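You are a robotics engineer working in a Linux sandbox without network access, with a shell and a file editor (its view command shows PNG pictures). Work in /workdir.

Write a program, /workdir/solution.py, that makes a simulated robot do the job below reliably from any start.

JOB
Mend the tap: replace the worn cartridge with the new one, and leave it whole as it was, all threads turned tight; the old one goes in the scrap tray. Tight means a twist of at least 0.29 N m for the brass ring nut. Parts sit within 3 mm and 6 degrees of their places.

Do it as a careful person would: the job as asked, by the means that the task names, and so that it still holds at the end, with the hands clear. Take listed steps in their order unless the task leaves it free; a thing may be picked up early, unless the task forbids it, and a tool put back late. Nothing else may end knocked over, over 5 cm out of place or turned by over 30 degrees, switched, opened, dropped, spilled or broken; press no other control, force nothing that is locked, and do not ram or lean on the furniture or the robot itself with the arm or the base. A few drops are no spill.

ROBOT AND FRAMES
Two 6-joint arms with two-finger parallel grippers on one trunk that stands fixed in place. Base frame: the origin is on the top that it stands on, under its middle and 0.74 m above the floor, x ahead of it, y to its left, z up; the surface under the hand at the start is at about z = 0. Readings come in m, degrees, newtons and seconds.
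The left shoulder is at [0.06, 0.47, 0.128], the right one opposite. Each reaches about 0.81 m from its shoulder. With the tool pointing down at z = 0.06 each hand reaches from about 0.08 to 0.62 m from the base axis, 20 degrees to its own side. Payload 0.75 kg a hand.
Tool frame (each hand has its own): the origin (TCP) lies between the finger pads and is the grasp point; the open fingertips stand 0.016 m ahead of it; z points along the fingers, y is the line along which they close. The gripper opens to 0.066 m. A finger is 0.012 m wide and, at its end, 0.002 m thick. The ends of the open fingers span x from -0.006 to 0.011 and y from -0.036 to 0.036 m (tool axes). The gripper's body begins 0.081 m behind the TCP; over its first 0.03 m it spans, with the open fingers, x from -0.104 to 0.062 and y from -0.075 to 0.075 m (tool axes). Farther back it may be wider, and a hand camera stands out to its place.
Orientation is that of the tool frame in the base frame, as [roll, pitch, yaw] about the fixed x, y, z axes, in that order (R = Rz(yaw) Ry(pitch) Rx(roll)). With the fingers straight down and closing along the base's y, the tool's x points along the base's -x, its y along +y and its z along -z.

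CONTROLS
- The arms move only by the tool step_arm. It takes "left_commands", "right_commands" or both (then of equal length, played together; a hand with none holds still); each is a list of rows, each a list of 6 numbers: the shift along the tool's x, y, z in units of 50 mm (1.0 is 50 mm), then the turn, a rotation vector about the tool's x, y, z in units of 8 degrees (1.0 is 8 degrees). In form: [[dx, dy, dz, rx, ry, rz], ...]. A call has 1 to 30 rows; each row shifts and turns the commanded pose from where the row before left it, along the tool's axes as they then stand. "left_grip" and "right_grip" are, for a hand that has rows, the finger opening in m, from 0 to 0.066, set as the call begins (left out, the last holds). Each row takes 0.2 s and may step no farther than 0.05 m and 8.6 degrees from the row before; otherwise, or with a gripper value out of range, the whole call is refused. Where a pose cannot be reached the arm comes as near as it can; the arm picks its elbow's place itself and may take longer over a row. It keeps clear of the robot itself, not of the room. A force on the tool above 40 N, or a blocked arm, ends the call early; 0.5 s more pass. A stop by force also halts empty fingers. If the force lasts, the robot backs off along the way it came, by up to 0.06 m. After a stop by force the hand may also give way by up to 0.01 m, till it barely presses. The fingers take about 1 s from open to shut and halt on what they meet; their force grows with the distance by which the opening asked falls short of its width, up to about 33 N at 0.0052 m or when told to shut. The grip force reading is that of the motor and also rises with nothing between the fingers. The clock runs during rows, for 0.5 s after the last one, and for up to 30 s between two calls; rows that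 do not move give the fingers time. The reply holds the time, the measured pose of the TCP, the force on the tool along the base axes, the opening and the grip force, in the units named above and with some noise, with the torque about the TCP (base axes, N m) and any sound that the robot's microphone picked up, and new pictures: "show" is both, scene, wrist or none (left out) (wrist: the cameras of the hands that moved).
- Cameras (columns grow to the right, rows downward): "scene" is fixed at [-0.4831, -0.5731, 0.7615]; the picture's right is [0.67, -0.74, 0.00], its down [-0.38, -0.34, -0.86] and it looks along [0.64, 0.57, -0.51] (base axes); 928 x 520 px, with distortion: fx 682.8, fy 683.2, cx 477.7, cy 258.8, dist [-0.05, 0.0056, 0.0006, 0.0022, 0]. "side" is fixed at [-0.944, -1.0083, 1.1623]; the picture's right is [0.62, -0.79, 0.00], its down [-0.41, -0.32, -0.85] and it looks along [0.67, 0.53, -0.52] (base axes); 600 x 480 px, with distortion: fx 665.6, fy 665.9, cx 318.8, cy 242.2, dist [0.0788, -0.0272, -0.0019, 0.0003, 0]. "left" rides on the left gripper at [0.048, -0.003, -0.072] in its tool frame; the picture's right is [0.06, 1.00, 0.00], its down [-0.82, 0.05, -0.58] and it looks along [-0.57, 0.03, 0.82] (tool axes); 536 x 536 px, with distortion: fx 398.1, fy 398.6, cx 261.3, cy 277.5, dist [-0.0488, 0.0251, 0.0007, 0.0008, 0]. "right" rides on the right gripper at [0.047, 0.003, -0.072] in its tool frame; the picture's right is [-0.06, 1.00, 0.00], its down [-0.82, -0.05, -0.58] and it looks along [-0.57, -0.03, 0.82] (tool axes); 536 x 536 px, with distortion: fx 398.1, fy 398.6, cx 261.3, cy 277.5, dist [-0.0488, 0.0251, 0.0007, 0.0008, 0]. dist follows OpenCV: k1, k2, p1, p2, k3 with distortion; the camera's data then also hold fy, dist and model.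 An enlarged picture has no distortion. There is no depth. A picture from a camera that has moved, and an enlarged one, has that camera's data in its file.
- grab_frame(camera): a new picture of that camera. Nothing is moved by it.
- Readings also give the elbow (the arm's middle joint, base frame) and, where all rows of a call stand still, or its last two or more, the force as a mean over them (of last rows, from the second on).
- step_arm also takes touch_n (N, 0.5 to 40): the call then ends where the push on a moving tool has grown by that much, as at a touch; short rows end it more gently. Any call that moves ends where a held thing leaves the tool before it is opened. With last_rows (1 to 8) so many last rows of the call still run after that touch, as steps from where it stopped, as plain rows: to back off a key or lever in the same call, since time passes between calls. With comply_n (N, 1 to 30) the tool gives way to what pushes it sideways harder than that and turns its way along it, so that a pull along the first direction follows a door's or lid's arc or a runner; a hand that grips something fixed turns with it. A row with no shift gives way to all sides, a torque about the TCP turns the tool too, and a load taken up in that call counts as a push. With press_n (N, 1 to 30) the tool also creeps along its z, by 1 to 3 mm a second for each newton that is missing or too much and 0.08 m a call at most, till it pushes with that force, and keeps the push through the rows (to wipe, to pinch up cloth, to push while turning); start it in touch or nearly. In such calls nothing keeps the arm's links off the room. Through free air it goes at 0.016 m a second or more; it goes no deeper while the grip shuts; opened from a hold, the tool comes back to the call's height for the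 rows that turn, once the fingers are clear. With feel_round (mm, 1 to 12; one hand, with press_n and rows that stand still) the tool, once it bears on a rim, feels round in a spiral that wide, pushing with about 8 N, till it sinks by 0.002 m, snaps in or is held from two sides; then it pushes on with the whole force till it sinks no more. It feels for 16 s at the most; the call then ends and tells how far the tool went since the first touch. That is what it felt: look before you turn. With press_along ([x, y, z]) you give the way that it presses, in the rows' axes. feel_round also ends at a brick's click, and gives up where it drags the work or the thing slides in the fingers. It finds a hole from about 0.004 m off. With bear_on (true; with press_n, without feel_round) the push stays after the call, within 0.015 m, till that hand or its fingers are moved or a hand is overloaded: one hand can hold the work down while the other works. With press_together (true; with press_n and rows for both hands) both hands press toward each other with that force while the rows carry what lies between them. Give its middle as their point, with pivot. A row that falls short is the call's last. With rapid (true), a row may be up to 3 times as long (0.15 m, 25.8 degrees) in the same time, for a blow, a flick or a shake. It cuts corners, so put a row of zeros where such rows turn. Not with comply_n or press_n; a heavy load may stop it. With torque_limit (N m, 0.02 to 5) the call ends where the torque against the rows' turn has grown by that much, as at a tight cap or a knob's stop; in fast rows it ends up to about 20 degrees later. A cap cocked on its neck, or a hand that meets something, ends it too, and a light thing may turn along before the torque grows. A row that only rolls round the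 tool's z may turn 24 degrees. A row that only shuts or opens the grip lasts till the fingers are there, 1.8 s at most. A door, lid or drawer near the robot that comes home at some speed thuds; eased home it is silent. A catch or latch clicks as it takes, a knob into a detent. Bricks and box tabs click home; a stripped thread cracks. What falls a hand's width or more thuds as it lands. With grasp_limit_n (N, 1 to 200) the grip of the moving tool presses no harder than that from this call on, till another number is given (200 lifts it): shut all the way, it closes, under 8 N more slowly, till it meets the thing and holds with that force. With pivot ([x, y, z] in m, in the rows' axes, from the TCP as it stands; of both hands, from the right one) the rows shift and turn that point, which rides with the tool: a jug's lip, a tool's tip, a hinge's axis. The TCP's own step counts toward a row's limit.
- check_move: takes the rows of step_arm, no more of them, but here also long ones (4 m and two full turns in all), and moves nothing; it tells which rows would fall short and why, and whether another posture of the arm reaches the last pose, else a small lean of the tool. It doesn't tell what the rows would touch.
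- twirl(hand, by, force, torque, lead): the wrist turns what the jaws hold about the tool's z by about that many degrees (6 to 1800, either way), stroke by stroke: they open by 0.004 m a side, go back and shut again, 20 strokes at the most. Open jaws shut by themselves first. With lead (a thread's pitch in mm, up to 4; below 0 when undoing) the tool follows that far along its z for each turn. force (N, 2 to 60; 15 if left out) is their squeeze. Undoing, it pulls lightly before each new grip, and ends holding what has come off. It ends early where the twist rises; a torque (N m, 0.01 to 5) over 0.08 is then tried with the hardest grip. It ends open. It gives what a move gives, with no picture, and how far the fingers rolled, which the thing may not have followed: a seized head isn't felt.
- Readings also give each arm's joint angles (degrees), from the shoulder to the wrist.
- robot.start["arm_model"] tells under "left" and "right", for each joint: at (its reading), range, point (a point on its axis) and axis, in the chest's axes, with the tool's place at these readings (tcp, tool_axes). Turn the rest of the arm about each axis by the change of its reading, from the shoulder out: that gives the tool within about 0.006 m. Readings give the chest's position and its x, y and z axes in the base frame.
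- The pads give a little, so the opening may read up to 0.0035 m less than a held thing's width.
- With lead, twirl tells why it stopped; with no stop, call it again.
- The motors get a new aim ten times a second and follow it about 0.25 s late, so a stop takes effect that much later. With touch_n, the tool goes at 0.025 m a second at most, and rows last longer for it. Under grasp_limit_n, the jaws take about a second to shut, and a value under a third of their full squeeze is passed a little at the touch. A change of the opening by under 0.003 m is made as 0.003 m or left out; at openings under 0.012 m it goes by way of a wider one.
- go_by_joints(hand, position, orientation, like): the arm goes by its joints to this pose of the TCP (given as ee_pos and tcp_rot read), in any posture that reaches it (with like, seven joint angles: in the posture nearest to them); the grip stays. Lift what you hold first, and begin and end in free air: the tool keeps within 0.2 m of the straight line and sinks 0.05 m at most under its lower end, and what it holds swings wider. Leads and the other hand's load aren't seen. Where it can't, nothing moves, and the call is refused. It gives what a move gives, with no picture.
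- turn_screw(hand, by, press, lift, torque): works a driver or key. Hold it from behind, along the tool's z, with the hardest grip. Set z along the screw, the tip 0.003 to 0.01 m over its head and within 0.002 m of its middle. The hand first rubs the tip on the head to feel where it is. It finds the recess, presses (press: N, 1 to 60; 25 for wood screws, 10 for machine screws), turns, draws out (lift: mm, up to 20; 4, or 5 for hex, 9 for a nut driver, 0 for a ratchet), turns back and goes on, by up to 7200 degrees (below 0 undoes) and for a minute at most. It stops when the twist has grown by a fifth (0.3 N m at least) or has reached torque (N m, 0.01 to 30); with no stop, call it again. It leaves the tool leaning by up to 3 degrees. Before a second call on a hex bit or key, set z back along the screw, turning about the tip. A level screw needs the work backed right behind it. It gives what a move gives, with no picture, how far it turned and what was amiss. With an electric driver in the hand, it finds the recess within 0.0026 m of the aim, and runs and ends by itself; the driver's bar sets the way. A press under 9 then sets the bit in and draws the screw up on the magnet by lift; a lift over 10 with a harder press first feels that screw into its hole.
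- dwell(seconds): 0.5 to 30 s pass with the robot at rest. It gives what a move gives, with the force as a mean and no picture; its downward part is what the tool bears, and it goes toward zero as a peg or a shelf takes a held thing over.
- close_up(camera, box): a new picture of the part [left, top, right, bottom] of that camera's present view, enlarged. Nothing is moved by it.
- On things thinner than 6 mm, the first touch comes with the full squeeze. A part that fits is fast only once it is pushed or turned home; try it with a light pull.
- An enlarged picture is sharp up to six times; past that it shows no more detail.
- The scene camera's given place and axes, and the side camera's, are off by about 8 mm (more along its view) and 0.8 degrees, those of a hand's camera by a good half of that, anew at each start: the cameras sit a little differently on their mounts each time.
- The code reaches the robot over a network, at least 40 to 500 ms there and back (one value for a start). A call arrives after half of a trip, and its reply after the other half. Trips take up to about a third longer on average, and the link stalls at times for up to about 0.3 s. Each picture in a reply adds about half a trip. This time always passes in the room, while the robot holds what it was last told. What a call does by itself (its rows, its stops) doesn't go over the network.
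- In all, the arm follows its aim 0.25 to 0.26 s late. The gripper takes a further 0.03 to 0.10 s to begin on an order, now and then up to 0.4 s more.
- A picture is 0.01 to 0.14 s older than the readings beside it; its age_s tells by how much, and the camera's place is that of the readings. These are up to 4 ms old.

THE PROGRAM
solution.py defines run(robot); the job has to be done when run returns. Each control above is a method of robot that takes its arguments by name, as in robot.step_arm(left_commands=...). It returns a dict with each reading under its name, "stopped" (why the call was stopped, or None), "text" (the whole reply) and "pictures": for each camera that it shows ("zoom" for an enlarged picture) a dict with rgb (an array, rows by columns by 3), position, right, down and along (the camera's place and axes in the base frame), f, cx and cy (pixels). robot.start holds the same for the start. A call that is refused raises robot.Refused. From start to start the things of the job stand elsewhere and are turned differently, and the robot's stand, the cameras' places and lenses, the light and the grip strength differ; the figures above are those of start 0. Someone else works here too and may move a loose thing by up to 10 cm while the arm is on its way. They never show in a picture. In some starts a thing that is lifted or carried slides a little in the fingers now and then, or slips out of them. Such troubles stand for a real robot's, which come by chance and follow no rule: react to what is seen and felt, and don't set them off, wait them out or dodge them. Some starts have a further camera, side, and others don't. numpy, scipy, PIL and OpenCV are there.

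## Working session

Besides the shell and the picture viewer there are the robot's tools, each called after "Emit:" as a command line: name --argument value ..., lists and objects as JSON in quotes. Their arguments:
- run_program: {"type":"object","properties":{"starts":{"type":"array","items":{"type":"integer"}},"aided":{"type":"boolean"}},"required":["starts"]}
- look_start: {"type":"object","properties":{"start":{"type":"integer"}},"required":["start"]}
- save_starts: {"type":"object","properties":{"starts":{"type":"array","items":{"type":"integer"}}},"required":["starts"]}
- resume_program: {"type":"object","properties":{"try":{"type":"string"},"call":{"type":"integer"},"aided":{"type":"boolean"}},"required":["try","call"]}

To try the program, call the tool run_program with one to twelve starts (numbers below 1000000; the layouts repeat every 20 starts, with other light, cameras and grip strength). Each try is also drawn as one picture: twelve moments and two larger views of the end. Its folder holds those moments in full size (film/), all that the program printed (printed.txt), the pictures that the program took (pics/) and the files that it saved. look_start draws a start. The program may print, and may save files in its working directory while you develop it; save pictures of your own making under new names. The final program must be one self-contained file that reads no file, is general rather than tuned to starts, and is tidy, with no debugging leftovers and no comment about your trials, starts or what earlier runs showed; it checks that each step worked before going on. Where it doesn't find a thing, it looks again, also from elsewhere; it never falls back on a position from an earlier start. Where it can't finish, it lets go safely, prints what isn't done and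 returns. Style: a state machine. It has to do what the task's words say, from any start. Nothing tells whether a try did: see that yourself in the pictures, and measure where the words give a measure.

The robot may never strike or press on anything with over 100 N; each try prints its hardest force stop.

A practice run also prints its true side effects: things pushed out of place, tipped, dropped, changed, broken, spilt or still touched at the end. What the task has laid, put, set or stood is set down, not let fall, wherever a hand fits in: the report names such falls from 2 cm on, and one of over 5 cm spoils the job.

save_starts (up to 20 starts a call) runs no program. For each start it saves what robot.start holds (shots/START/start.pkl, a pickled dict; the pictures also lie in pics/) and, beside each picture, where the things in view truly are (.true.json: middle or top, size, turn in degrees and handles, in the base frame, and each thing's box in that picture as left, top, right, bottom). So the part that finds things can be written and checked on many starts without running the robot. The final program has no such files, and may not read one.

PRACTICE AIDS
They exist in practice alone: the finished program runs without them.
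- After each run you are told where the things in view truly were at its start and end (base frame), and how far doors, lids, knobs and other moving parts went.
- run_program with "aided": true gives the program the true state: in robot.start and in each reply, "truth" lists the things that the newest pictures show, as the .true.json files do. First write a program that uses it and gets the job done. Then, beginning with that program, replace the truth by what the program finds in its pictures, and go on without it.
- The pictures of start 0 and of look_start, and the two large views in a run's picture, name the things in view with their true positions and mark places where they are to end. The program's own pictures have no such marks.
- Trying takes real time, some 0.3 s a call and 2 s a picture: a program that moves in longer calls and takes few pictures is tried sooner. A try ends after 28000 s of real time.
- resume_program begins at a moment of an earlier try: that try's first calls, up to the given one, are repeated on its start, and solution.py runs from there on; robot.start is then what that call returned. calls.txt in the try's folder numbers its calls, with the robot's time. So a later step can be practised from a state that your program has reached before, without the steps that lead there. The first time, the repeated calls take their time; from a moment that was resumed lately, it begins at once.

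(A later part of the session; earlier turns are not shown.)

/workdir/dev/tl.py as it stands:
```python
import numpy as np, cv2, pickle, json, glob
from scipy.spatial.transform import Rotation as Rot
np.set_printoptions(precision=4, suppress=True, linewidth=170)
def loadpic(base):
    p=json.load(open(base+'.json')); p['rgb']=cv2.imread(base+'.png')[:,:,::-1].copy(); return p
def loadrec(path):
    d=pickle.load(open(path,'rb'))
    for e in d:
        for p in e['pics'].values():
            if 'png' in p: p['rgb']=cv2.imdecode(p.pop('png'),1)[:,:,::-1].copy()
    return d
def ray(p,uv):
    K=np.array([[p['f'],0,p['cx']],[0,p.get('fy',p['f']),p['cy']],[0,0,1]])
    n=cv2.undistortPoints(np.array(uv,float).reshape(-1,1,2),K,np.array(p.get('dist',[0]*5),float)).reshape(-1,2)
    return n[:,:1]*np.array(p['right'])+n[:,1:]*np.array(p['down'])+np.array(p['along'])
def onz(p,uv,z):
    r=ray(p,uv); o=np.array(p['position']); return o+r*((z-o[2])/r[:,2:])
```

```bash
cd /workdir; cat src/f_room.py src/g_plan.py
```

```text
# ---------------------------------------------------------------- the room: obstacles, free places and ways

SAFE_HEIGHT = 0.32


class Solid:
    """A convex obstacle with these corner points; for a hand it reaches down to the table."""

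    def __init__(self, pose, points, margin=0.0):
        self.points = apply(pose, points)
        hull = ConvexHull(np.r_[self.points, self.points * [1, 1, 0] - 0.05 * UP])
        self.planes = np.unique(hull.equations.round(5), axis=0) - [0, 0, 0, margin]
        self.low, self.high = hull.min_bound - margin, hull.max_bound + margin

    def distances(self, points, limit):
        """How far each point is from it, up to the limit."""
        near = ((points > self.low - limit) & (points < self.high + limit)).all(-1)
        distances = np.full(near.shape, limit)
        distances[near] = (points[near] @ self.planes[:, :3].T + self.planes[:, 3]).max(-1)
        return distances


@lru_cache(maxsize=32)
def hand_points(opening):
    """Points on the fingers, their rail, the camera's bracket and the wrist, in the tool frame."""
    fingers = [(x, side * (opening / 2 + y), TIP - 0.076 * s) for s in np.linspace(0, 1, 7) for side in (-1, 1)
               for x in (-0.003 - 0.028 * s, 0.0094 + 0.015 * s) for y in (0.008 * s, 0.002 + 0.034 * s)]
    return np.r_[fingers, grid(span(0.035, 0.035), span(0.078, 0.02), (-0.075, -0.13)),
                 grid(np.linspace(-0.115, 0.065, 10), span(0.03, 0.03), (-0.068, -0.15)),
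                 grid((0.04, 0.065), span(0.03, 0.03), (-0.058,)), grid((-0.04, 0.04), (-0.04, 0.04), (-0.2,))]


def clears_table(tools, opening):
    """Whether fingertips, body and camera stay off the table, by more the farther they are from the tips."""
    points = np.r_[hand_points(opening)[:56], grid((-0.104, 0.062), (-0.075, 0.075), (-0.081,)), [[0.065, 0, -0.058]]]
    return (tools[..., 2, :3] @ points.T + tools[..., 2, 3:] > 0.001 + 0.07 * (TIP - points[:, 2])).all(-1)


def round_about(position, pose):
    """The pose, which is given for the origin, at that position and at all headings."""
    return [upright(position, yaw) @ pose for yaw in YAWS]


def vantages(arm, point, distance, back, rolls):
    """Tool poses from which the camera sees the point; the hand leans where the point is far."""
    bearing = arm.chain.bearing(point)
    return [hand_down(point, bearing, lean * DEG) @ upright(0, -roll * DEG) @ frame([back, 0, -distance])
            for lean in (0, 10, 20, 30, 40, 50) for roll in rolls]


class Room:
    """What stands on the table, where the table is bare, and how a hand gets about."""

    CELL = 0.01

    def __init__(self, arms):
        pole = frame(UP * 0.07, turn([0, -19 * DEG, 0]))
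        self.solids = {"robot": [Solid(frame(), drum(0.058, 0, 0.045)), Solid(frame(), drum(0.046, 0, 0.095)),
                                 Solid(pole, drum(0.029, 0, 0.6))]}
        for arm in arms:
            base = at_height(frame(arm.chain.shoulder), 0)
            self.solids["robot"] += [Solid(base, drum(0.118, 0, 0.02)), Solid(base, drum(0.077, 0, 0.17)),
                                     Solid(base, brick((-0.22, -0.06, 0), (0, 0.06, 0.06)))]
        self.cells = grid(np.arange(-0.3, 0.7, self.CELL), span(0.8, self.CELL), (0.0,))
        self.free = np.zeros(len(self.cells))
        self.charted, self.wall = False, np.inf

    def set_tap(self, tap):
        pieces = (brick(-np.array(PLATE) * [1, 1, 0], PLATE), brick(*SPOUT), drum(0.029, 0, COLLAR_TOP))
        self.solids["tap"] = [Solid(tap, piece) for piece in pieces]

    def set_leaflet(self, pose):
        depth, width, height = LEAFLET
        foot, ridge = grid((-depth, depth), (-width, width), (0,)), grid((LEAFLET_RIDGE,), (-width, width), (height,))
        self.solids["leaflet"] = [Solid(pose, np.r_[foot, ridge], 0.012)]

    def set_tray(self, pose):
        x, y, z = TRAY
        pieces = [brick((-x, -y, 0), (x, y, TRAY_FLOOR))]
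        for side in (-1, 1):
            pieces += [brick((-x, side * y, 0), (x, side * (y - 0.008), z)),
                       brick((side * x, -y, 0), (side * (x - 0.008), y, z))]
        self.solids["tray"] = [Solid(pose, piece) for piece in pieces]

    def set_part(self, part):
        self.solids[part.name] = [Solid(part.pose, piece) for piece in part.shape.pieces]

    def mask(self, view):
        """Rule out the parts of a picture that known things cover."""
        for name, solids in self.solids.items():
            for solid in solids if name != "wall" else ():
                view.hide(solid.points, 0.005)

    def chart(self, views, tap):
        """Note how far round each cell the table is bare: most views show it in the tint that it has round the tap.

        Whatever lies beyond the table's far edge is taken for a wall.
        """
        votes = np.zeros(len(self.cells))
        near = self.cells[abs(np.linalg.norm(self.cells - tap[:3, 3], axis=1) - 0.18) < 0.09]
        for view in views:
            self.mask(view)
            pixels, (alike, other) = view.pixels(self.cells)[:, None], view.against(near)
            votes += (view.shows(pixels) * view.sample(alike - 0.9 * other.astype(np.float32), pixels))[:, 0]
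        rows = np.unique(self.cells[:, 0])
        free = cv2.distanceTransform((votes > 0.05).reshape(len(rows), -1).astype(np.uint8), cv2.DIST_L2, 5) * self.CELL
        self.wall = max([tap[0, 3] + 0.35, *(rows[(free > 0.035).sum(1) > 10] + 0.03)])
        self.solids["wall"] = [Solid(frame(), brick((self.wall, -2, 0), (2, 2, 2)))]
        self.free, self.charted = free.ravel(), True

    def rule_out(self, point):
        self.free = np.minimum(self.free, np.linalg.norm(self.cells - point * [1, 1, 0], axis=1) - 0.03)

    def strays(self, view, shape):
        """Points where the view shows something of the shape's size that is not one of the known things."""
        self.mask(view)
        return view.blobs(view.against(self.cells[self.free > 0.01])[1], 0.7 * shape.radius, 2 * shape.radius)

    def distances(self, points, skip=(), limit=0.03):
        """How far each point is from the nearest obstacle, up to the limit."""
        distances = np.full(points.shape[:-1], limit)
        low, high = points.reshape(-1, 3).min(0) - limit, points.reshape(-1, 3).max(0) + limit
        for solid in (solid for name, solids in self.solids.items() if name not in skip for solid in solids):
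            if (solid.high > low).all() and (solid.low < high).all():
                distances = np.minimum(distances, solid.distances(points, limit))
        return distances

    def sees(self, eye, point):
        """Whether nothing known stands between the eye and a point in the open."""
        room = self.distances(point)
        return room < 0 or self.distances(np.linspace(point, eye, 16)[1:]).min() > min(room, 0.012)

    def clearances(self, arm, tools, opening, load=NO_POINTS, skip=()):
        """The room left round hand, forearm and load at each tool pose."""
        points = np.r_[hand_points(opening), load]
        return self.distances(np.array([np.r_[apply(tool, points), arm.chain.forearm(tool)] for tool in tools]),
                              skip).min(1)

    def ranked(self, arm, tools, opening, load=NO_POINTS, skip=(), need=0.008, back=0.05):
        """Those of the tool poses that the arm gets to from `back` behind them, the roomiest and plainest first."""
        tools = [tool for tool in tools if max(map(arm.chain.stretch, (raised(tool, back), backed(tool, back)))) < 0.97]
        if tools:
            gaps = np.minimum(self.clearances(arm, tools, opening, load, skip),
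                              self.clearances(arm, [backed(tool, back) for tool in tools], opening, NO_POINTS, skip))
            costs = [0.004 * abs(arm.chain.roll(tool)) + 0.04 * lean_of(tool) for tool in tools] - gaps
            yield from (tools[i] for i in np.argsort(costs)
                        if gaps[i] > need and arm.reaches(tools[i]) and arm.reaches(backed(tools[i], back)))

    def best(self, *args, **options):
        return next(self.ranked(*args, **options), None)

    def places(self, radius, cost, skip=()):
        """Bare places for a part of that radius, a little apart and the cheapest first."""
        cells = self.cells[self.free > radius + 0.016]
        cells = cells[self.distances(cells, skip, 0.1) > radius + 0.032]
        cells = cells[np.argsort([cost(cell) for cell in cells])]
        while len(cells):
            yield cells[0]
            cells = cells[np.linalg.norm(cells - cells[0], axis=1) > 0.019]

    def routes(self, chain, start, target):
        """Ways up, across and down: the low ones first, then the high ones, then those drawn in toward the shoulder."""
        level = max(start[2, 3], target[2, 3])
        if not self.charted and apart(start, target) > 0.15:
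            level = max(level, SAFE_HEIGHT)
        heights = np.arange(level, 0.38, 0.02)
        if self.charted:
            heights = np.r_[heights, np.arange(level, min(start[2, 3], target[2, 3]), -0.03)]
        for stretch in (0.95, 0.65, 0.5):
            for height in heights:
                ends = [at_height(end, height) for end in (start, target)]
                inner = [chain.drawn_in(end, stretch) for end in ends] if stretch < 0.9 else []
                yield [start, chain.drawn_in(ends[0]), *inner, chain.drawn_in(ends[1]), target]

    @staticmethod
    def climbs(chain, end):
        """Ways from a pose up to the safe height that step aside first, the shortest first."""
        for step in sorted(grid(span(0.12, 0.04), span(0.12, 0.04), (0.0, 0.04, 0.1)), key=norm):
            aside = chain.drawn_in(frame(step) @ end)
            if norm(chain.wrist(aside)[:2]) > 0.16:
                yield [end, aside, chain.drawn_in(at_height(aside, SAFE_HEIGHT + 0.02))]

    def route(self, arm, target, opening=None):
        """The first clear way of the hand to the target, or None."""
        def clear(route):
            course = arm.chain.course(route, 0.015)
            lowest = [apply(tool, np.r_[load, [UP * TIP]])[:, 2].min() for tool in route[:1] + course]
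            return min(lowest) > min(0.015, lowest[0] - 0.002) \
                and self.clearances(arm, course, width, load).min() > need

        def detours():
            up, down = (next(filter(clear, self.climbs(arm.chain, end)), None) for end in (start, target))
            for stretch in (0.95, 0.65, 0.5) if up and down else ():
                yield up + [arm.chain.drawn_in(way[-1], stretch) for way in (up, down)] + down[::-1]

        start, load = arm.pose, arm.load
        width = arm.width if len(load) else max(arm.width, opening or 0)
        roomy = min(0.02, self.clearances(arm, [start, target], width, load).min() - 0.002)
        for need in (roomy, min(roomy, 0.006) - 0.002):
            for routes in (self.routes(arm.chain, start, target), detours()):
                for route in filter(clear, routes):
                    return route[1:]
        return None

    def travel(self, arm, target, opening=None):
        """Take the hand to the target; if it is empty, with that opening."""
        route = self.route(arm, target, opening)
        if route is None:
            raise Trouble(f"there is no clear way for the {arm.hand} hand")
        if len(arm.load):
            arm.move(*route, stride=0.02)
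        else:
            arm.move(*route, stride=0.03, grip=opening)


# ---------------------------------------------------------------- parts, and how to move them

class Grip(NamedTuple):
    """The tool's pose in a part's frame, and what the gripper then reads."""

    pose: np.ndarray
    width: float

    @property
    def opening(self):
        return min(OPEN, self.width + 0.022)


def grips_at(base, leans, width):
    """Grips that close along the y of a frame and come down its z at these leans, with the camera on either side."""
    return [Grip(base @ hand_down(0, heading, lean * DEG) @ frame(-PAD), width)
            for lean in sorted(leans, key=abs) for heading in (0, np.pi)]


def grips_round(shape, waist, width):
    """Grips across a round part at all leans; the waist moves so that the fingertips stay off the part's ends."""
    grips = []
    for lean in sorted(range(-174, 181, 6), key=abs):
        dip = 0.007 * abs(np.cos(lean * DEG)) + 0.0072 * abs(np.sin(lean * DEG))
        height = max(waist, dip) if abs(lean) < 60 else min(waist, shape.height - dip) if abs(lean) > 120 else waist
        grips += grips_at(upright(UP * height, np.pi / 2), (lean,), width)
    return grips


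def grips_along(shape, radius):
    """Grips on the two ends of a round part that lies on its side, that far from its axis."""
    return grips_at(frame([0, radius, shape.height / 2], turn([-np.pi / 2, 0, 0])), (0,), shape.height - 0.0005)


def lever_grips(width):
    """Across the hub from above, along the hub from below, and by the handle's flats from either side."""
    grips = grips_at(frame(UP * 0.011), range(-24, 25, 12), width)
    grips += grips_at(upright(UP * 0.008, np.pi / 2), range(126, 235, 6), width)
    for side in (1, -1):
        grips += grips_at(Lever.HANDLE @ frame([0.017, 0, 0], turn([side * np.pi / 2, 0, 0])), (0,), 0.005)
    return grips


class Part:
    """A loose part of the tap; heights are those of its foot, or from its foot."""

    def __init__(self, name, seat, bite, grasp, width, waists=(), ends=None, prod=None, ledge=None):
        self.name, self.shape = name, SHAPES[name]
        self.seat = seat        # where it belongs on the tap
        self.bite = bite        # how far above its seat it begins to resist
        self.grasp = grasp      # where the TCP takes it from straight above
        self.straight = Grip(hand_down(UP * grasp, np.pi), width)
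        self.grips = [self.straight] + (lever_grips(width) if isinstance(self.shape, Lever) else [])
        for waist in waists:    # height and width of each place round which it can be taken at any lean
            self.grips += grips_round(self.shape, *waist)
        if ends is not None:    # how far from its axis it can be taken by its ends
            self.grips += grips_along(self.shape, ends)
        self.prod = prod        # the opening with which the fingertips press on its top
        self.ledge = ledge or self.shape.height     # the height of the top on which they press
        self.yaw = 0.0          # how it is turned on the tap
        self.pose = None        # where it lies, or last lay
        self.stops = []         # where it has been set down on its present way
        self.guesses = []       # the doubtful poses at which it has been tried for
        self.grip = None        # how it is held, as last seen
        self.taken = None       # how it is held, as it was taken or last slid

    def load(self, grip):
        return apply(inverse(grip.pose), self.shape.hull)

    def hover(self, grip):
        """How far behind that grip the fingertips are clear of it."""
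        return max(TIP + 0.014 - self.load(grip)[:, 2].min(), 0.025)

    def tools(self, pose, grip):
        return self.shape.aliases(pose) @ grip.pose


def stage(pose):
    """How many regrasps a part is from standing: 0 upright, 1 on its side, 2 upside down."""
    return int(tilt_of(pose) > 45 * DEG) + int(tilt_of(pose) > 120 * DEG)


# What a place must offer: nothing, that the arm which finishes the part's way gets at it, or a whole step onward.
ANYWHERE, HANDED, ONWARD = range(3)


class Planner:
    """Chooses how a part is taken and set down, so that each move brings it nearer to the tap or the tray."""

    def __init__(self, room, part, arms, tap, tray, loose):
        self.room, self.part, self.arms, self.tap, self.tray = room, part, arms, tap, tray
        self.loose = np.array([apply(other.pose, other.shape.middle) - tap[:3, 3] for other in loose]).reshape(-1, 3)
        self.releases, self.verdicts = part.shape.releases(), {}
        self.stages = [next((stage(pose) for pose in self.releases if clears_table(pose @ grip.pose, grip.opening)), 2)
                       for grip in part.grips]
        self.last_legs = [(arms[0], part.straight)]
        if tray is not None:
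            legs = ((arm, grip) for grip in part.grips[:27] for arm in arms if self.into_tray(arm, grip) is not None)
            self.last_legs = list(islice(legs, 3))
        self.finisher = self.last_legs[0][0] if self.last_legs else arms[0]

    def take_at(self, arm, pose, grip, need, back=0.05):
        """The best tool pose with which the arm has that grip on the part at that pose, or None."""
        ground = self.part.shape.lowest(pose)
        tools = self.part.tools(pose, grip)
        tools = tools[clears_table(raised(tools, -ground if ground < 0.015 else 0.0), grip.opening)]
        return self.room.best(arm, tools, grip.opening, skip=(self.part.name,), need=need, back=back)

    def settings(self, arm, grip, release, point, need):
        """The tool poses with which the arm sets the part down at the point, the best first."""
        return self.room.ranked(arm, round_about(point, release @ grip.pose), grip.opening, self.part.load(grip),
                                (self.part.name,), need)

    def into_tray(self, arm, grip):
        """The tool pose that stands the part in the tray, or None."""
        release = raised(self.releases[0], TRAY_FLOOR + 0.006)
        return next(self.settings(arm, grip, release, self.tray[:3, 3], 0.005), None)

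    def leads_on(self, pose, demand):
        """Whether the part, let go at that pose, is at a place that meets the demand."""
        if stage(pose) == 0:
            point = apply(pose, self.part.shape.middle) * [1, 1, 0]
            pose = upright(point, 0 if self.part.shape.spins(frame()) else yaw_of(pose)) @ self.releases[0]
        if demand == HANDED:
            legs = [(self.finisher, grip) for grip in self.part.grips]
        elif stage(pose):
            legs = [(arm, grip) for grip, reached in zip(self.part.grips, self.stages) if reached < stage(pose)
                    for arm in self.arms]
        else:
            legs = self.last_legs
        key = (demand, *pose.round(3).ravel())
        if demand != ANYWHERE and key not in self.verdicts:
            self.verdicts[key] = any(self.take_at(arm, pose, grip, 0.018, 0.07) is not None for arm, grip in legs)
        return self.verdicts.get(key, True)

    def crowding(self, point):
        """How far the part, on its way between the tap and the point, comes over the other loose parts."""
        way, shape = (point - self.tap[:3, 3])[:2], self.part.shape
        nearest = np.clip(self.loose[:, :2] @ way / (way @ way), 0, 1)[:, None] * way
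        gaps = np.linalg.norm(self.loose[:, :2] - nearest, axis=1)
        return np.maximum(0.055 + shape.radius + norm(shape.middle[:2]) - gaps, 0).sum()

    def place(self, arm, grip, release, demand, need=0.025):
        """The tool pose that sets the part on the table in that pose, at a place that meets the demand, or None.

        The earlier a part comes off the tap, the farther out it goes, so that the next need not pass over it.
        The tips of fingers that point down may reach the table a little before the part does.
        """
        def cost(point):
            reach = max(norm((point - each.chain.shoulder)[:2]) for each in (arm, self.finisher)[:1 + bool(demand)])
            return abs(norm(point - self.tap[:3, 3]) - distance) + 0.8 * max(reach, 0.26) \
                + 3 * (max(reach - 0.48, 0.04 - point[0], 0) + self.crowding(point))

        shape, tool = self.part.shape, release @ grip.pose
        distance = 2.2 * self.part.seat - 0.12
        if clears_table(raised(tool, 0.01 if lean_of(tool) < 25 * DEG else 0.0), grip.opening):
            for point in islice(self.room.places(shape.radius + norm(shape.middle[:2]), cost, (self.part.name,)), 90):
                if any(stage(pose) == stage(release) and norm((apply(pose, shape.middle) - point)[:2]) < 0.03
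                       for pose in self.part.stops):
                    continue
                for tool in islice(self.settings(arm, grip, release, point, need), 1 if shape.spins(release) else 8):
                    if self.leads_on(tool @ inverse(grip.pose), demand):
                        return tool
        return None

    def aims(self, stages):
        """The poses in which to let go of the part, each with a demand on the place, the most useful first."""
        return [(release, demand) for reached in stages for demand in (ONWARD, HANDED, ANYWHERE)
                for release in self.releases if stage(release) == reached]

    def gains(self, arm, release, demand):
        """Whether the part is better off after the arm has set it down like this."""
        return stage(release) < stage(self.part.pose) or demand == ONWARD \
            or demand == HANDED and arm is not self.finisher

    def setting(self, arm, grip):
        """The most useful tool pose that sets the held part down, or None; the last resort is to leave it as held."""
        aims = sorted(self.aims(range(3)), key=lambda aim: not self.gains(arm, *aim))
        aims.append((self.part.shape.resting((hand_down(0, 0) @ inverse(grip.pose))[:3, :3]), ANYWHERE))
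        tools = (self.place(arm, grip, *aim, need) for aim in aims for need in (0.025, 0.012))
        return next((tool for tool in tools if tool is not None), None)

    def way(self, due):
        """Arm, grip and tool pose that take the part onward, or None; if it is `due`, to its goal if may be."""
        pose = self.part.pose
        for need in (0.008, 0.001):
            for arm, grip in self.last_legs if due and tilt_of(pose) < 5 * DEG else ():
                tool = self.take_at(arm, pose, grip, need)
                if tool is not None:
                    return arm, grip, tool
            ways = [(arm, grip, self.take_at(arm, pose, grip, need)) for grip in self.part.grips for arm in self.arms]
            ways = [way for way in ways if way[2] is not None]
            for release, demand in self.aims(range(stage(pose) + 1)):
                def strain(way):
                    arm, grip, tool = way
                    return max(lean_of(tool), lean_of(release @ grip.pose)) + 0.2 * (arm is not self.finisher) \
                        + 0.3 * max(-tool[2, 0], 0)

                tries = Counter()
                for arm, grip, tool in sorted(ways, key=strain):
                    if self.gains(arm, release, demand) and clears_table(release @ grip.pose, grip.opening):
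                        tries[arm] += 1
                        if tries[arm] < 3 and self.place(arm, grip, release, demand) is not None:
                            return arm, grip, tool
        return None
```

```bash
cd /workdir; cat src/h_scout.py src/c_arm.py
```

```text
# ---------------------------------------------------------------- looking for things

ANY_ROLL = (0, -45, 45, -90, 90)
# The shares of a part's outline that confirm it where it is expected, make a place worth a try, and settle a search.
SEEN, LIKELY, SURE = 0.35, 0.42, 0.58


class Scout:
    """Both arms in their room, and the searches that they make with their cameras."""

    def __init__(self, robot):
        self.robot = robot
        self.arms = [Arm(robot, hand) for hand in ("left", "right")]
        self.room = Room(self.arms)
        self.arm = None         # the one at work
        self.sights = []        # the pictures of the last look round, with arm and joint angles
        self.survey = self.tray = None

    @property
    def tap(self):
        return self.survey.tap

    @staticmethod
    def lookout(arm, swing):
        """A pose high over the arm's own side, swung toward the table's middle."""
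        bearing = -np.sign(arm.chain.shoulder[1]) * swing * DEG
        return at_height(hand_down(arm.chain.shoulder + 0.24 * toward(bearing), bearing), SAFE_HEIGHT + 0.01)

    def park(self, arm):
        home = self.lookout(arm, 0)
        if norm(arm.pose[:3, 3] - home[:3, 3]) > 0.04:
            self.room.travel(arm, home)

    def use(self, arm):
        """Make this the arm at work, with the other one out of its way."""
        for other in self.arms:
            if other is not arm:
                self.park(other)
        self.arm = arm
        return arm

    def nearest(self, point):
        return min(self.arms, key=lambda arm: norm(arm.chain.shoulder - point))

    def in_reach(self, point):
        return 0.11 < norm((self.nearest(point).chain.shoulder - point)[:2]) < 0.7 and point[0] < self.room.wall

    def outlooks(self, arm, point, distance, back, rolls=ANY_ROLL):
        """The tool poses from which the arm can look at the point, the best first."""
        tools = vantages(arm, point, distance, back, rolls)
        return list(self.room.ranked(arm, tools, OPEN, arm.load, need=0.02, back=0))

    def watcher(self, point, distance):
        """Set an arm to look at a point: the one at work, unless the other can do so much better."""
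        def fitness(arm):
            return len(self.outlooks(arm, point, distance, 0.04)) * (1 + (arm is self.arm)) + (arm is self.arm)

        if not len(self.arm.load):
            self.use(max(self.arms, key=fitness))

    def look_at(self, point, distance, back, rolls=ANY_ROLL):
        """A picture of the point by the arm at work, or None if it has no way to see it."""
        arm = self.arm
        tools = self.outlooks(arm, point, distance, back, rolls)
        tools.sort(key=lambda tool: not self.room.sees((tool @ arm.mount)[:3, 3], point))
        tool = next((tool for tool in tools[:4] if self.room.route(arm, tool, OPEN)), None)
        if tool is None:
            return None
        self.room.travel(arm, tool, OPEN)
        view = arm.look()
        view.hide(apply(arm.pose, arm.load))
        return view

    def look_around(self, point):
        """Pictures of the point from up to three sides."""
        self.watcher(point, 0.15)
        sides = ((80, 55, 105, 135), (0, 25, -25), (-80, -55, -105, -135))
        views = [view for view in (self.look_at(point, 0.15, 0.05, rolls) for rolls in sides) if view]
        if len(views) < 2:
            views.append(self.look_at(point, 0.25, 0.05))
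        return [view for view in views if view]

    def sweep_table(self):
        for arm in self.arms:
            self.park(arm)
        self.sights = [(View(self.robot.grab_frame(camera=name)["pictures"][name]), None, None)
                       for name in ("scene", "side") if name in self.robot.start["pictures"]]
        for arm in self.arms:
            for swing in (0, 30, 60, 90):
                self.room.travel(arm, self.lookout(arm, swing), OPEN)
                self.sights.append((arm.look(), arm, arm.q))
            self.park(arm)

    def views(self, fixed=True):
        """The pictures of the last look round, placed by the calibration as it now stands."""
        for view, arm, q in self.sights:
            if arm:
                view.pose = arm.pose_at(q) @ arm.mount
        return [view for view, arm, _ in self.sights if arm or fixed]

    def glimpses(self, spots, fixed=True):
        """Places within reach at which `spots(view)` finds something in the last look round, the likeliest first."""
        points = [point * [1, 1, 0] for view in self.views(fixed)[::-1] for point in spots(view)
                  if self.in_reach(point)]
        places = []
        for point in sorted(points, key=lambda point: -sum(norm(point - other) < 0.05 for other in points)):
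            if all(norm(point - place) > 0.08 for place in places):
                places.append(point)
        return places

    def tiles(self):
        """Places that cover the table round the arms."""
        points = grid((0.25, 0.08, 0.42, -0.08, 0.58), (0, 0.18, -0.18, 0.36, -0.36, 0.54, -0.54), (0.0,))
        return [point for point in points if self.in_reach(point) and self.room.distances(point + UP * 0.2) > 0]

    @staticmethod
    def trays(view):
        return view.blobs(view.coloured(YELLOW), 0.015, 0.11)

    def seek_tray(self):
        """Look for the tray where it last was, then where its colour shows in a new look round, then all over."""
        def leads():
            if self.tray is not None:
                yield from ((self.tray[:3, 3], rolls) for rolls in ((0, -45, 45), (90, 60), (-90, -60)))
            self.sweep_table()
            yield from ((point, ANY_ROLL) for point in self.glimpses(self.trays)[:4] + self.tiles())

        for point, rolls in leads():
            self.watcher(point, 0.25)
            view = self.look_at(point, 0.25, 0.02, rolls)
            if view:
                score, tray = find_tray(view, upright(point), 0.12)
                if score > 0.55:
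                    self.tray = tray
                    self.room.set_tray(tray)
                    return
        raise Trouble("the scrap tray is not found")

    def strays_near(self, point, shape):
        """The places round a point where something unknown of the shape's size lies, the nearest first."""
        self.watcher(point, 0.24)
        view = self.look_at(point, 0.24, 0.04)
        spots = [spot * [1, 1, 0] for spot in (self.room.strays(view, shape) if view else [point])]
        return sorted((spot for spot in spots if norm(spot - point) < 0.17 and self.in_reach(spot)),
                      key=lambda spot: norm(spot - point))[:3]

    def leads(self, part):
        """Where a part may be, as (point, poses there, doubt, depth, tilt), the likeliest first.

        These are: at and round its last place, wherever a new look round shows something, on the tap, in the tray,
        on the tap's plate, propped aslant at the places tried, and at last all over the table.
        """
        shape, tried = part.shape, []
        doubt = 0.018 + norm(shape.middle[:2])

        def lying(spot):
            return spot + UP * 0.015, shape.strewn(shape.rests(), spot), doubt, 0.014, 0

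        def on_table(points):
            for point in points:
                for spot in self.strays_near(point, shape):
                    if all(norm(spot - other) > 0.02 for other in tried):
                        tried.append(spot)
                        yield lying(spot)

        if part.pose is not None:
            last = apply(part.pose, shape.middle) * [1, 1, 0]
            if shape.lowest(part.pose) < 0.01:
                yield lying(last)
            yield from on_table([last])
        self.sweep_table()
        yield from on_table(self.glimpses(lambda view: self.room.strays(view, shape), fixed=False)[:5])
        top = self.tap[:3, 3] + UP * (part.seat + shape.height / 2 + 0.012)
        perches = [frame(top - apply(pose, UP * shape.height / 2)) @ pose for pose in shape.strewn(shape.perches(), 0)]
        yield top, perches, 0.02, 0.02, 4 * DEG
        shelves = [(self.tray[:3, 3] + UP * TRAY_FLOOR, 0.05), (self.tap[:3, 3] + UP * (part.seat + 0.007), 0.025)]
        shelves += [(corner, 0.035) for corner in apply(self.tap, grid((-0.04, 0.04), (-0.04, 0.04), PLATE[2:]))]
        for point, reach in shelves:
            yield point + UP * 0.01, shape.strewn(shape.rests(), point), reach, 0.02, 0
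        for spot in tried[:3]:
            yield spot + UP * 0.02, shape.strewn(shape.rests(), spot + UP * 0.008), doubt, 0.02, 12 * DEG
        yield from on_table(self.tiles())

    def seek(self, part):
        """Find a part, wherever and however it lies; returns its pose. A doubtful place is offered only once."""
        def middle(pose):
            return apply(pose, part.shape.middle)

        self.room.solids.pop(part.name, None)
        doubtful = []
        for point, *guesses in self.leads(part):
            views = self.look_around(point)
            share, pose = make_out(views, part.shape, *guesses) if views else (0.0, None)
            if share > SURE:
                return pose
            if share > LIKELY and all(norm(middle(pose) - middle(other)) > 0.02 for other in part.guesses):
                doubtful.append((share, pose))
        if not doubtful:
            raise Trouble(f"the {part.name} is not found")
        part.guesses.append(max(doubtful, key=lambda each: each[0])[1])
        return part.guesses[-1]


# ---------------------------------------------------------------- arms

JOINTS = [0, 1, 3, 4, 5, 6]
STICTION = np.array([0.10, 0.58, 0.38, 0.15, 0.22, 0.12]) * DEG   # half width of each joint's dead band
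STIFFNESS = np.array([100.0, 250.0, 280.0, 150.0, 250.0, 10.6])   # N m / rad
LINK_MASSES = (0.8, 0.65, 0.7)
OPEN = 0.066
STILL = [0.0] * 6
NO_POINTS = np.zeros((0, 3))

# Spread of what is calibrated per arm: six joint offsets and three joint compliances.
ARM_SPREAD = np.r_[np.array([1, 2, 3, 3, 3, 7]) * DEG, np.array([0.3, 0.6, 1.5]) * DEG]


class Chain:
    """Kinematics of one arm."""

    def __init__(self, start, hand):
        model = start["arm_model"][hand]
        chest = frame(start["chest position"], rigid(np.array(start["chest axes"]).T))
        self.home = np.array(model["at"])[JOINTS] * DEG
        self.limits = np.array(model["range"])[JOINTS] * DEG
        self.points = apply(chest, np.array(model["point"])[JOINTS])
        self.axes = unit(np.array(model["axis"])[JOINTS] @ chest[:3, :3].T)
        self.tool = chest @ frame(model["tcp"], rigid(np.array(model["tool_axes"]).T))
        self.sense = -np.sign(self.axes[0, 2])      # the two arms are mirror images
        self.shoulder = self.points[1]
        self.hand_length = norm(self.tool[:3, 3] - self.points[4])
        self.length = norm(self.points[2] - self.points[1]) + norm(self.points[4] - self.points[2])

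    def links(self, q):
        pose, points, axes = np.eye(4), [], []
        for point, axis, swing in zip(self.points, self.axes, turn(self.axes * (q - self.home)[:, None])):
            points.append(apply(pose, point))
            axes.append(pose[:3, :3] @ axis)
            pose = pose @ frame(point - swing @ point, swing)
        return pose @ self.tool, np.array(points), np.array(axes)

    def pose(self, q):
        return self.links(q)[0]

    def rates(self, q):
        pose, points, axes = self.links(q)
        return np.r_[np.cross(axes, pose[:3, 3] - points).T, axes.T]

    def joints(self, target, q):
        for _ in range(30):
            pose = self.pose(q)
            miss = np.r_[target[:3, 3] - pose[:3, 3], turn_of(target[:3, :3] @ pose[:3, :3].T)]
            if norm(miss) < 1e-5:
                break
            rates = self.rates(q)
            step = np.linalg.solve(rates.T @ rates + 1e-5 * np.eye(6), rates.T @ miss)
            q = q + step / max(1.0, norm(step) / 0.4)
        return q

    def weight(self, q):
        """Gravity's torque on each joint."""
        pose, points, axes = self.links(q)
        middles = (0.3 * points[1] + 0.7 * points[2], (points[2] + points[4]) / 2, (points[4] + pose[:3, 3]) / 2)
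        torque = np.zeros(6)
        for last, mass, middle in zip((1, 2, 4), LINK_MASSES, middles):
            share = (axes * np.cross(middle - points, -9.81 * mass * UP)).sum(1)
            torque[:last + 1] += share[:last + 1]
        return torque

    def wrist(self, tool):
        """Where the wrist is, from the shoulder."""
        return tool[:3, 3] - self.hand_length * tool[:3, 2] - self.shoulder

    def stretch(self, tool):
        return norm(self.wrist(tool)) / self.length

    def bearing(self, point):
        return np.arctan2(point[1] - self.shoulder[1], point[0] - self.shoulder[0])

    def roll(self, tool):
        """About the angle of the last joint."""
        return wrap(heading_of(tool) - self.bearing(tool[:3, 3]))

    def posture(self, tool):
        """Rough joint angles for the pose, with the elbow up."""
        return np.array([-self.sense * self.bearing(tool[:3, 3]), 0.3, 1.3, 0, 1.5, self.sense * self.roll(tool)])

    def forearm(self, tool):
        """Points under the forearm."""
        wrist = self.wrist(tool)
        bend = self.length / 2 * np.sqrt(max(1 - self.stretch(tool) ** 2, 0))
        elbow = wrist / 2 + bend * unit(UP - unit(wrist) * unit(wrist)[2])
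        return self.shoulder - 0.04 * UP + np.linspace(wrist, elbow, 10)

    def drawn_in(self, tool, stretch=0.95):
        """The pose, shifted level toward the shoulder until the arm is stretched no more than that."""
        wrist = self.wrist(tool)
        excess = norm(wrist[:2]) - np.sqrt(max((stretch * self.length) ** 2 - wrist[2] ** 2, 0.04))
        return frame(-unit(wrist * [1, 1, 0]) * max(excess, 0)) @ tool

    def course(self, stops, stride):
        """Poses from stop to stop, swinging round the shoulder and rolling the way that the last joint can."""
        def split(tool):
            bearing, roll = self.bearing(tool[:3, 3]), self.roll(tool)
            return np.array([bearing, roll]), inverse(upright(self.shoulder, bearing)) @ tool @ upright(0, roll)

        poses = []
        for (first, start), (last, end) in zip(map(split, stops), map(split, stops[1:])):
            gap, (swing, spin) = step_of(inverse(start) @ end), last - first
            length = np.hypot(norm(gap[:3]), swing * max(start[0, 3], end[0, 3]))
            count = int(max(length / stride, (norm(gap[3:]) + abs(swing + spin)) / (7.5 * DEG))) + 1
            for share in np.arange(1, count + 1) / count:
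                bearing, roll = first + share * (last - first)
                poses.append(upright(self.shoulder, bearing) @ between(start, end, share) @ upright(0, -roll))
        return poses


class Arm:
    """One arm with its camera, driven in the true frame: its readings are corrected by the calibration."""

    def __init__(self, robot, hand):
        self.robot, self.hand = robot, hand
        self.chain = Chain(robot.start, hand)
        self.errors = np.zeros(len(ARM_SPREAD))
        self.heard, self.drag = "", None
        self.load = NO_POINTS       # corner points of what it holds, in the tool frame
        self.read(robot.start)
        self.mount = inverse(self.reading) @ View(robot.start["pictures"][hand]).pose
        self.found_mount = None
        self.aim = self.q.copy()
        self.droop = np.zeros(6)

    def read(self, reply):
        angles = np.array(reply[self.hand + "_tcp_rot"]) * DEG
        self.reading = frame(reply[self.hand + "_ee_pos"], Rotation.from_euler("xyz", angles).as_matrix())
        self.q = self.chain.joints(self.reading, np.array(reply[self.hand + "_joint angles"])[JOINTS] * DEG)
        self.width = reply[self.hand + "_width"]
        self.force = reply.get(self.hand + "_mean force", reply[self.hand + "_ft_force"])[2]
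        self.twist = reply[self.hand + "_torque"][2]
        self.heard += "".join(line for line in reply["text"].splitlines() if line.startswith("heard"))
        return reply

    def look(self):
        view = View(self.robot.grab_frame(camera=self.hand)["pictures"][self.hand])
        if self.found_mount is None:
            view.pose = self.mount
            self.found_mount = find_mount(view, np.eye(4), self.width)
            if self.found_mount is not None:
                self.mount = self.found_mount
        view.pose = self.pose @ self.mount
        hide_fingers(view, self.mount, self.width)
        return view

    @staticmethod
    def bend(errors, weight):
        return errors[:6] + np.r_[0, errors[6], errors[7], 0, errors[8], 0] * weight

    def pose_at(self, q):
        return self.chain.pose(q + self.bend(self.errors, self.chain.weight(q)))

    @property
    def pose(self):
        return self.pose_at(self.q)

    def joints_for(self, target, near):
        bend = self.bend(self.errors, self.chain.weight(near))
        true = self.chain.joints(target, near + bend)
        for _ in range(2):
            bend = self.bend(self.errors, self.chain.weight(true - bend))
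        return true - bend

    def reaches(self, tool):
        if self.chain.stretch(tool) > 0.97 or norm(self.chain.wrist(tool)[:2]) < 0.16:
            return False
        q = self.joints_for(tool, self.chain.posture(tool))
        return (abs(q - self.chain.limits.mean(1)) < np.diff(self.chain.limits).ravel() / 2 - 4 * DEG).all() \
            and abs(q[3]) < 70 * DEG and q[4] > 15 * DEG

    def neutral(self, q):
        """The aim at which no joint at q strains against its friction."""
        return q - self.chain.weight(q) * np.array([0, 0.18, 0.17, 0, 0, 0]) * DEG + self.droop

    def send(self, aims, grip=None, hold=0, **options):
        """Play joint aims as rows; says whether a torque limit ended them early."""
        rows, last = [], self.chain.pose(self.aim)
        for aim in aims:
            goal = self.chain.pose(aim)
            step = step_of(inverse(last) @ goal)
            count = int(max(norm(step[:3]) / 0.048, norm(step[3:]) / (8.4 * DEG))) + 1
            poses = [between(last, goal, i / count) for i in range(count + 1)]
            rows += [(step_of(inverse(a) @ b) / np.repeat([0.05, 8 * DEG], 3)).tolist()
                     for a, b in zip(poses, poses[1:])]
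            last = goal
        rows += [STILL] * hold
        if grip is not None:
            options[self.hand + "_grip"] = float(grip)
        for first in range(0, len(rows), 30):
            options[self.hand + "_commands"] = rows[first:first + 30]
            try:
                stopped = self.read(self.robot.step_arm(**options))["stopped"]
            except self.robot.Refused as refusal:
                raise Trouble(f"a move of the {self.hand} arm was refused: {refusal}") from None
            if stopped:
                self.forget_aim()
                if "torque_limit" in options:
                    return True
                raise Trouble(f"the {self.hand} arm was stopped: {stopped}")
        if len(aims):
            self.aim = aims[-1]
        return False

    def forget_aim(self):
        self.droop = np.zeros(6)
        self.aim = self.neutral(self.q)

    def move(self, *targets, stride=0.025, force=None, hold=1, **options):
        """Drive through the targets, leading each joint by its dead band.

        `force` is an upward force that the hand bears in a contact; the joints are aimed so that it does not bend
        the arm off its course. In free air, how far each joint droops is learnt instead.
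        """
        start, q, side, aims = self.q, self.q, np.zeros(6), []
        for pose in self.chain.course([self.pose, *targets], stride):
            before, q = q, self.joints_for(pose, q)
            side = np.clip(side + (q - before) / (0.12 * DEG), -1, 1)
            aims.append(self.neutral(q) + side * STICTION - (force or 0) * self.chain.rates(q)[2] / STIFFNESS)
        self.send(aims, hold=hold, **options)
        if force is not None:
            return
        self.drag, lag = None, self.aim - self.neutral(self.q)
        if abs(lag).max() > 4 * DEG:
            self.forget_aim()
        else:
            moved = (abs(self.q - start) > 0.15 * DEG) & (abs(side) > 0.9)
            self.droop += np.where(moved, 0.6 * (lag - side * STICTION), lag - np.clip(lag, -STICTION, STICTION))

    def settle(self, target, within=0.0006, ahead=0.0):
        """Correct, in free air, until the point `ahead` of the TCP is where it is at the target, or at last nearly."""
        for slack in [0.0] * 7 + [0.001, 0.001, 0.002, 0.003, 0.004, 0.004]:
            pose = self.pose
            gap = apply(pose, UP * ahead) - apply(target, UP * ahead)
            angle = norm(turn_of(target[:3, :3] @ pose[:3, :3].T))
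            if max(norm(gap[:2]), abs(gap[2]) - 0.0005) < within + slack and (slack or angle < 0.6 * DEG):
                return
            self.move(target, stride=0.01)
        raise Trouble(f"the {self.hand} hand does not get to its place")

    def push(self, target, limit, sound=None, stride=0.003):
        """Feel straight up or down to the target; ends early at the sound, or held up by `limit` newtons.

        The first step down after free air tells how much of the force reading is the joints' own drag.
        Returns the distance left.
        """
        def left():
            return way * (target[2, 3] - self.pose[2, 3])

        way = np.sign(target[2, 3] - self.pose[2, 3])
        effort = 0.0 if self.drag is None else max(-way * self.force - self.drag - 4, 0.0)
        for _ in range(int(2 * left() / stride) + 30):
            before = left()
            if before < 0.0006 or sound and sound in self.heard:
                break
            self.move(raised(target, -way * max(before - stride, -0.001)), force=-way * effort, hold=2)
            if self.drag is None:
                self.drag = min(self.force, 8.0) if way < 0 else 3.0
            resistance, stalled = max(-way * self.force - self.drag, 0.0), before - left() < 0.2 * stride
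            if stalled and (resistance >= limit or effort >= limit + 4) or resistance > limit + 9:
                break
            effort = min(max(resistance, effort + 1.0 if stalled else 0.0), effort + 2.5)
        return left()

    def ease(self, target):
        """Take the strain off what the hand bears on, at its present height, and line up with the target."""
        for _ in range(2):
            self.move(at_height(target, self.pose[2, 3]), force=0.0)
        self.relax()

    def relax(self):
        self.send([self.neutral(self.q)])

    def spin(self, angle, pace, **options):
        """Turn the last joint, anticlockwise from above, by `pace` a row; says whether a torque limit ended it."""
        count, whole = int(np.ceil(abs(angle) / pace)), np.eye(6)[5] * self.chain.sense * angle
        return self.send([self.aim + whole * (i + 1) / count for i in range(count)], **options)

    def grip(self, opening):
        self.send([], grip=opening, hold=5)
```

```bash
cd /workdir; cat dev/sheet.py; python3 - <<'E'
import cv2,numpy as np
d='runs/042_start316/pics/'
n=['129_left','150_left','152_scene','153_side','155_left','157_left','159_left','161_left','176_left','217_left','219_left','221_left','235_left','239_left','250_left','265_left']
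ims=[]
for x in n:
    im=cv2.imread(d+x+'.png'); im=cv2.resize(im,(480,480)); cv2.putText(im,x,(5,25),0,0.8,(0,255,255),2); ims.append(im)
cv2.imwrite('/tmp/a.png',np.vstack([np.hstack(ims[i:i+4]) for i in range(0,16,4)]))
E
```

```text
import sys; sys.path.insert(0,'/workdir/dev')
from tl import *
def recs(runs):
    out=[]
    for r in runs:
        for e in loadrec(glob.glob(f'/workdir/runs/{r}_start*/rec.pkl')[0]): e['run']=r; out.append(e)
    return out
def sheet(ims,path,cols=4,size=480):
    ims=[cv2.resize(i,(size,int(size*i.shape[0]/i.shape[1])),interpolation=cv2.INTER_CUBIC if i.shape[1]<size else cv2.INTER_AREA) for i in ims]
    while len(ims)%cols: ims.append(ims[0]*0)
    cv2.imwrite(path,np.vstack([np.hstack(ims[i:i+cols]) for i in range(0,len(ims),cols)]))
```

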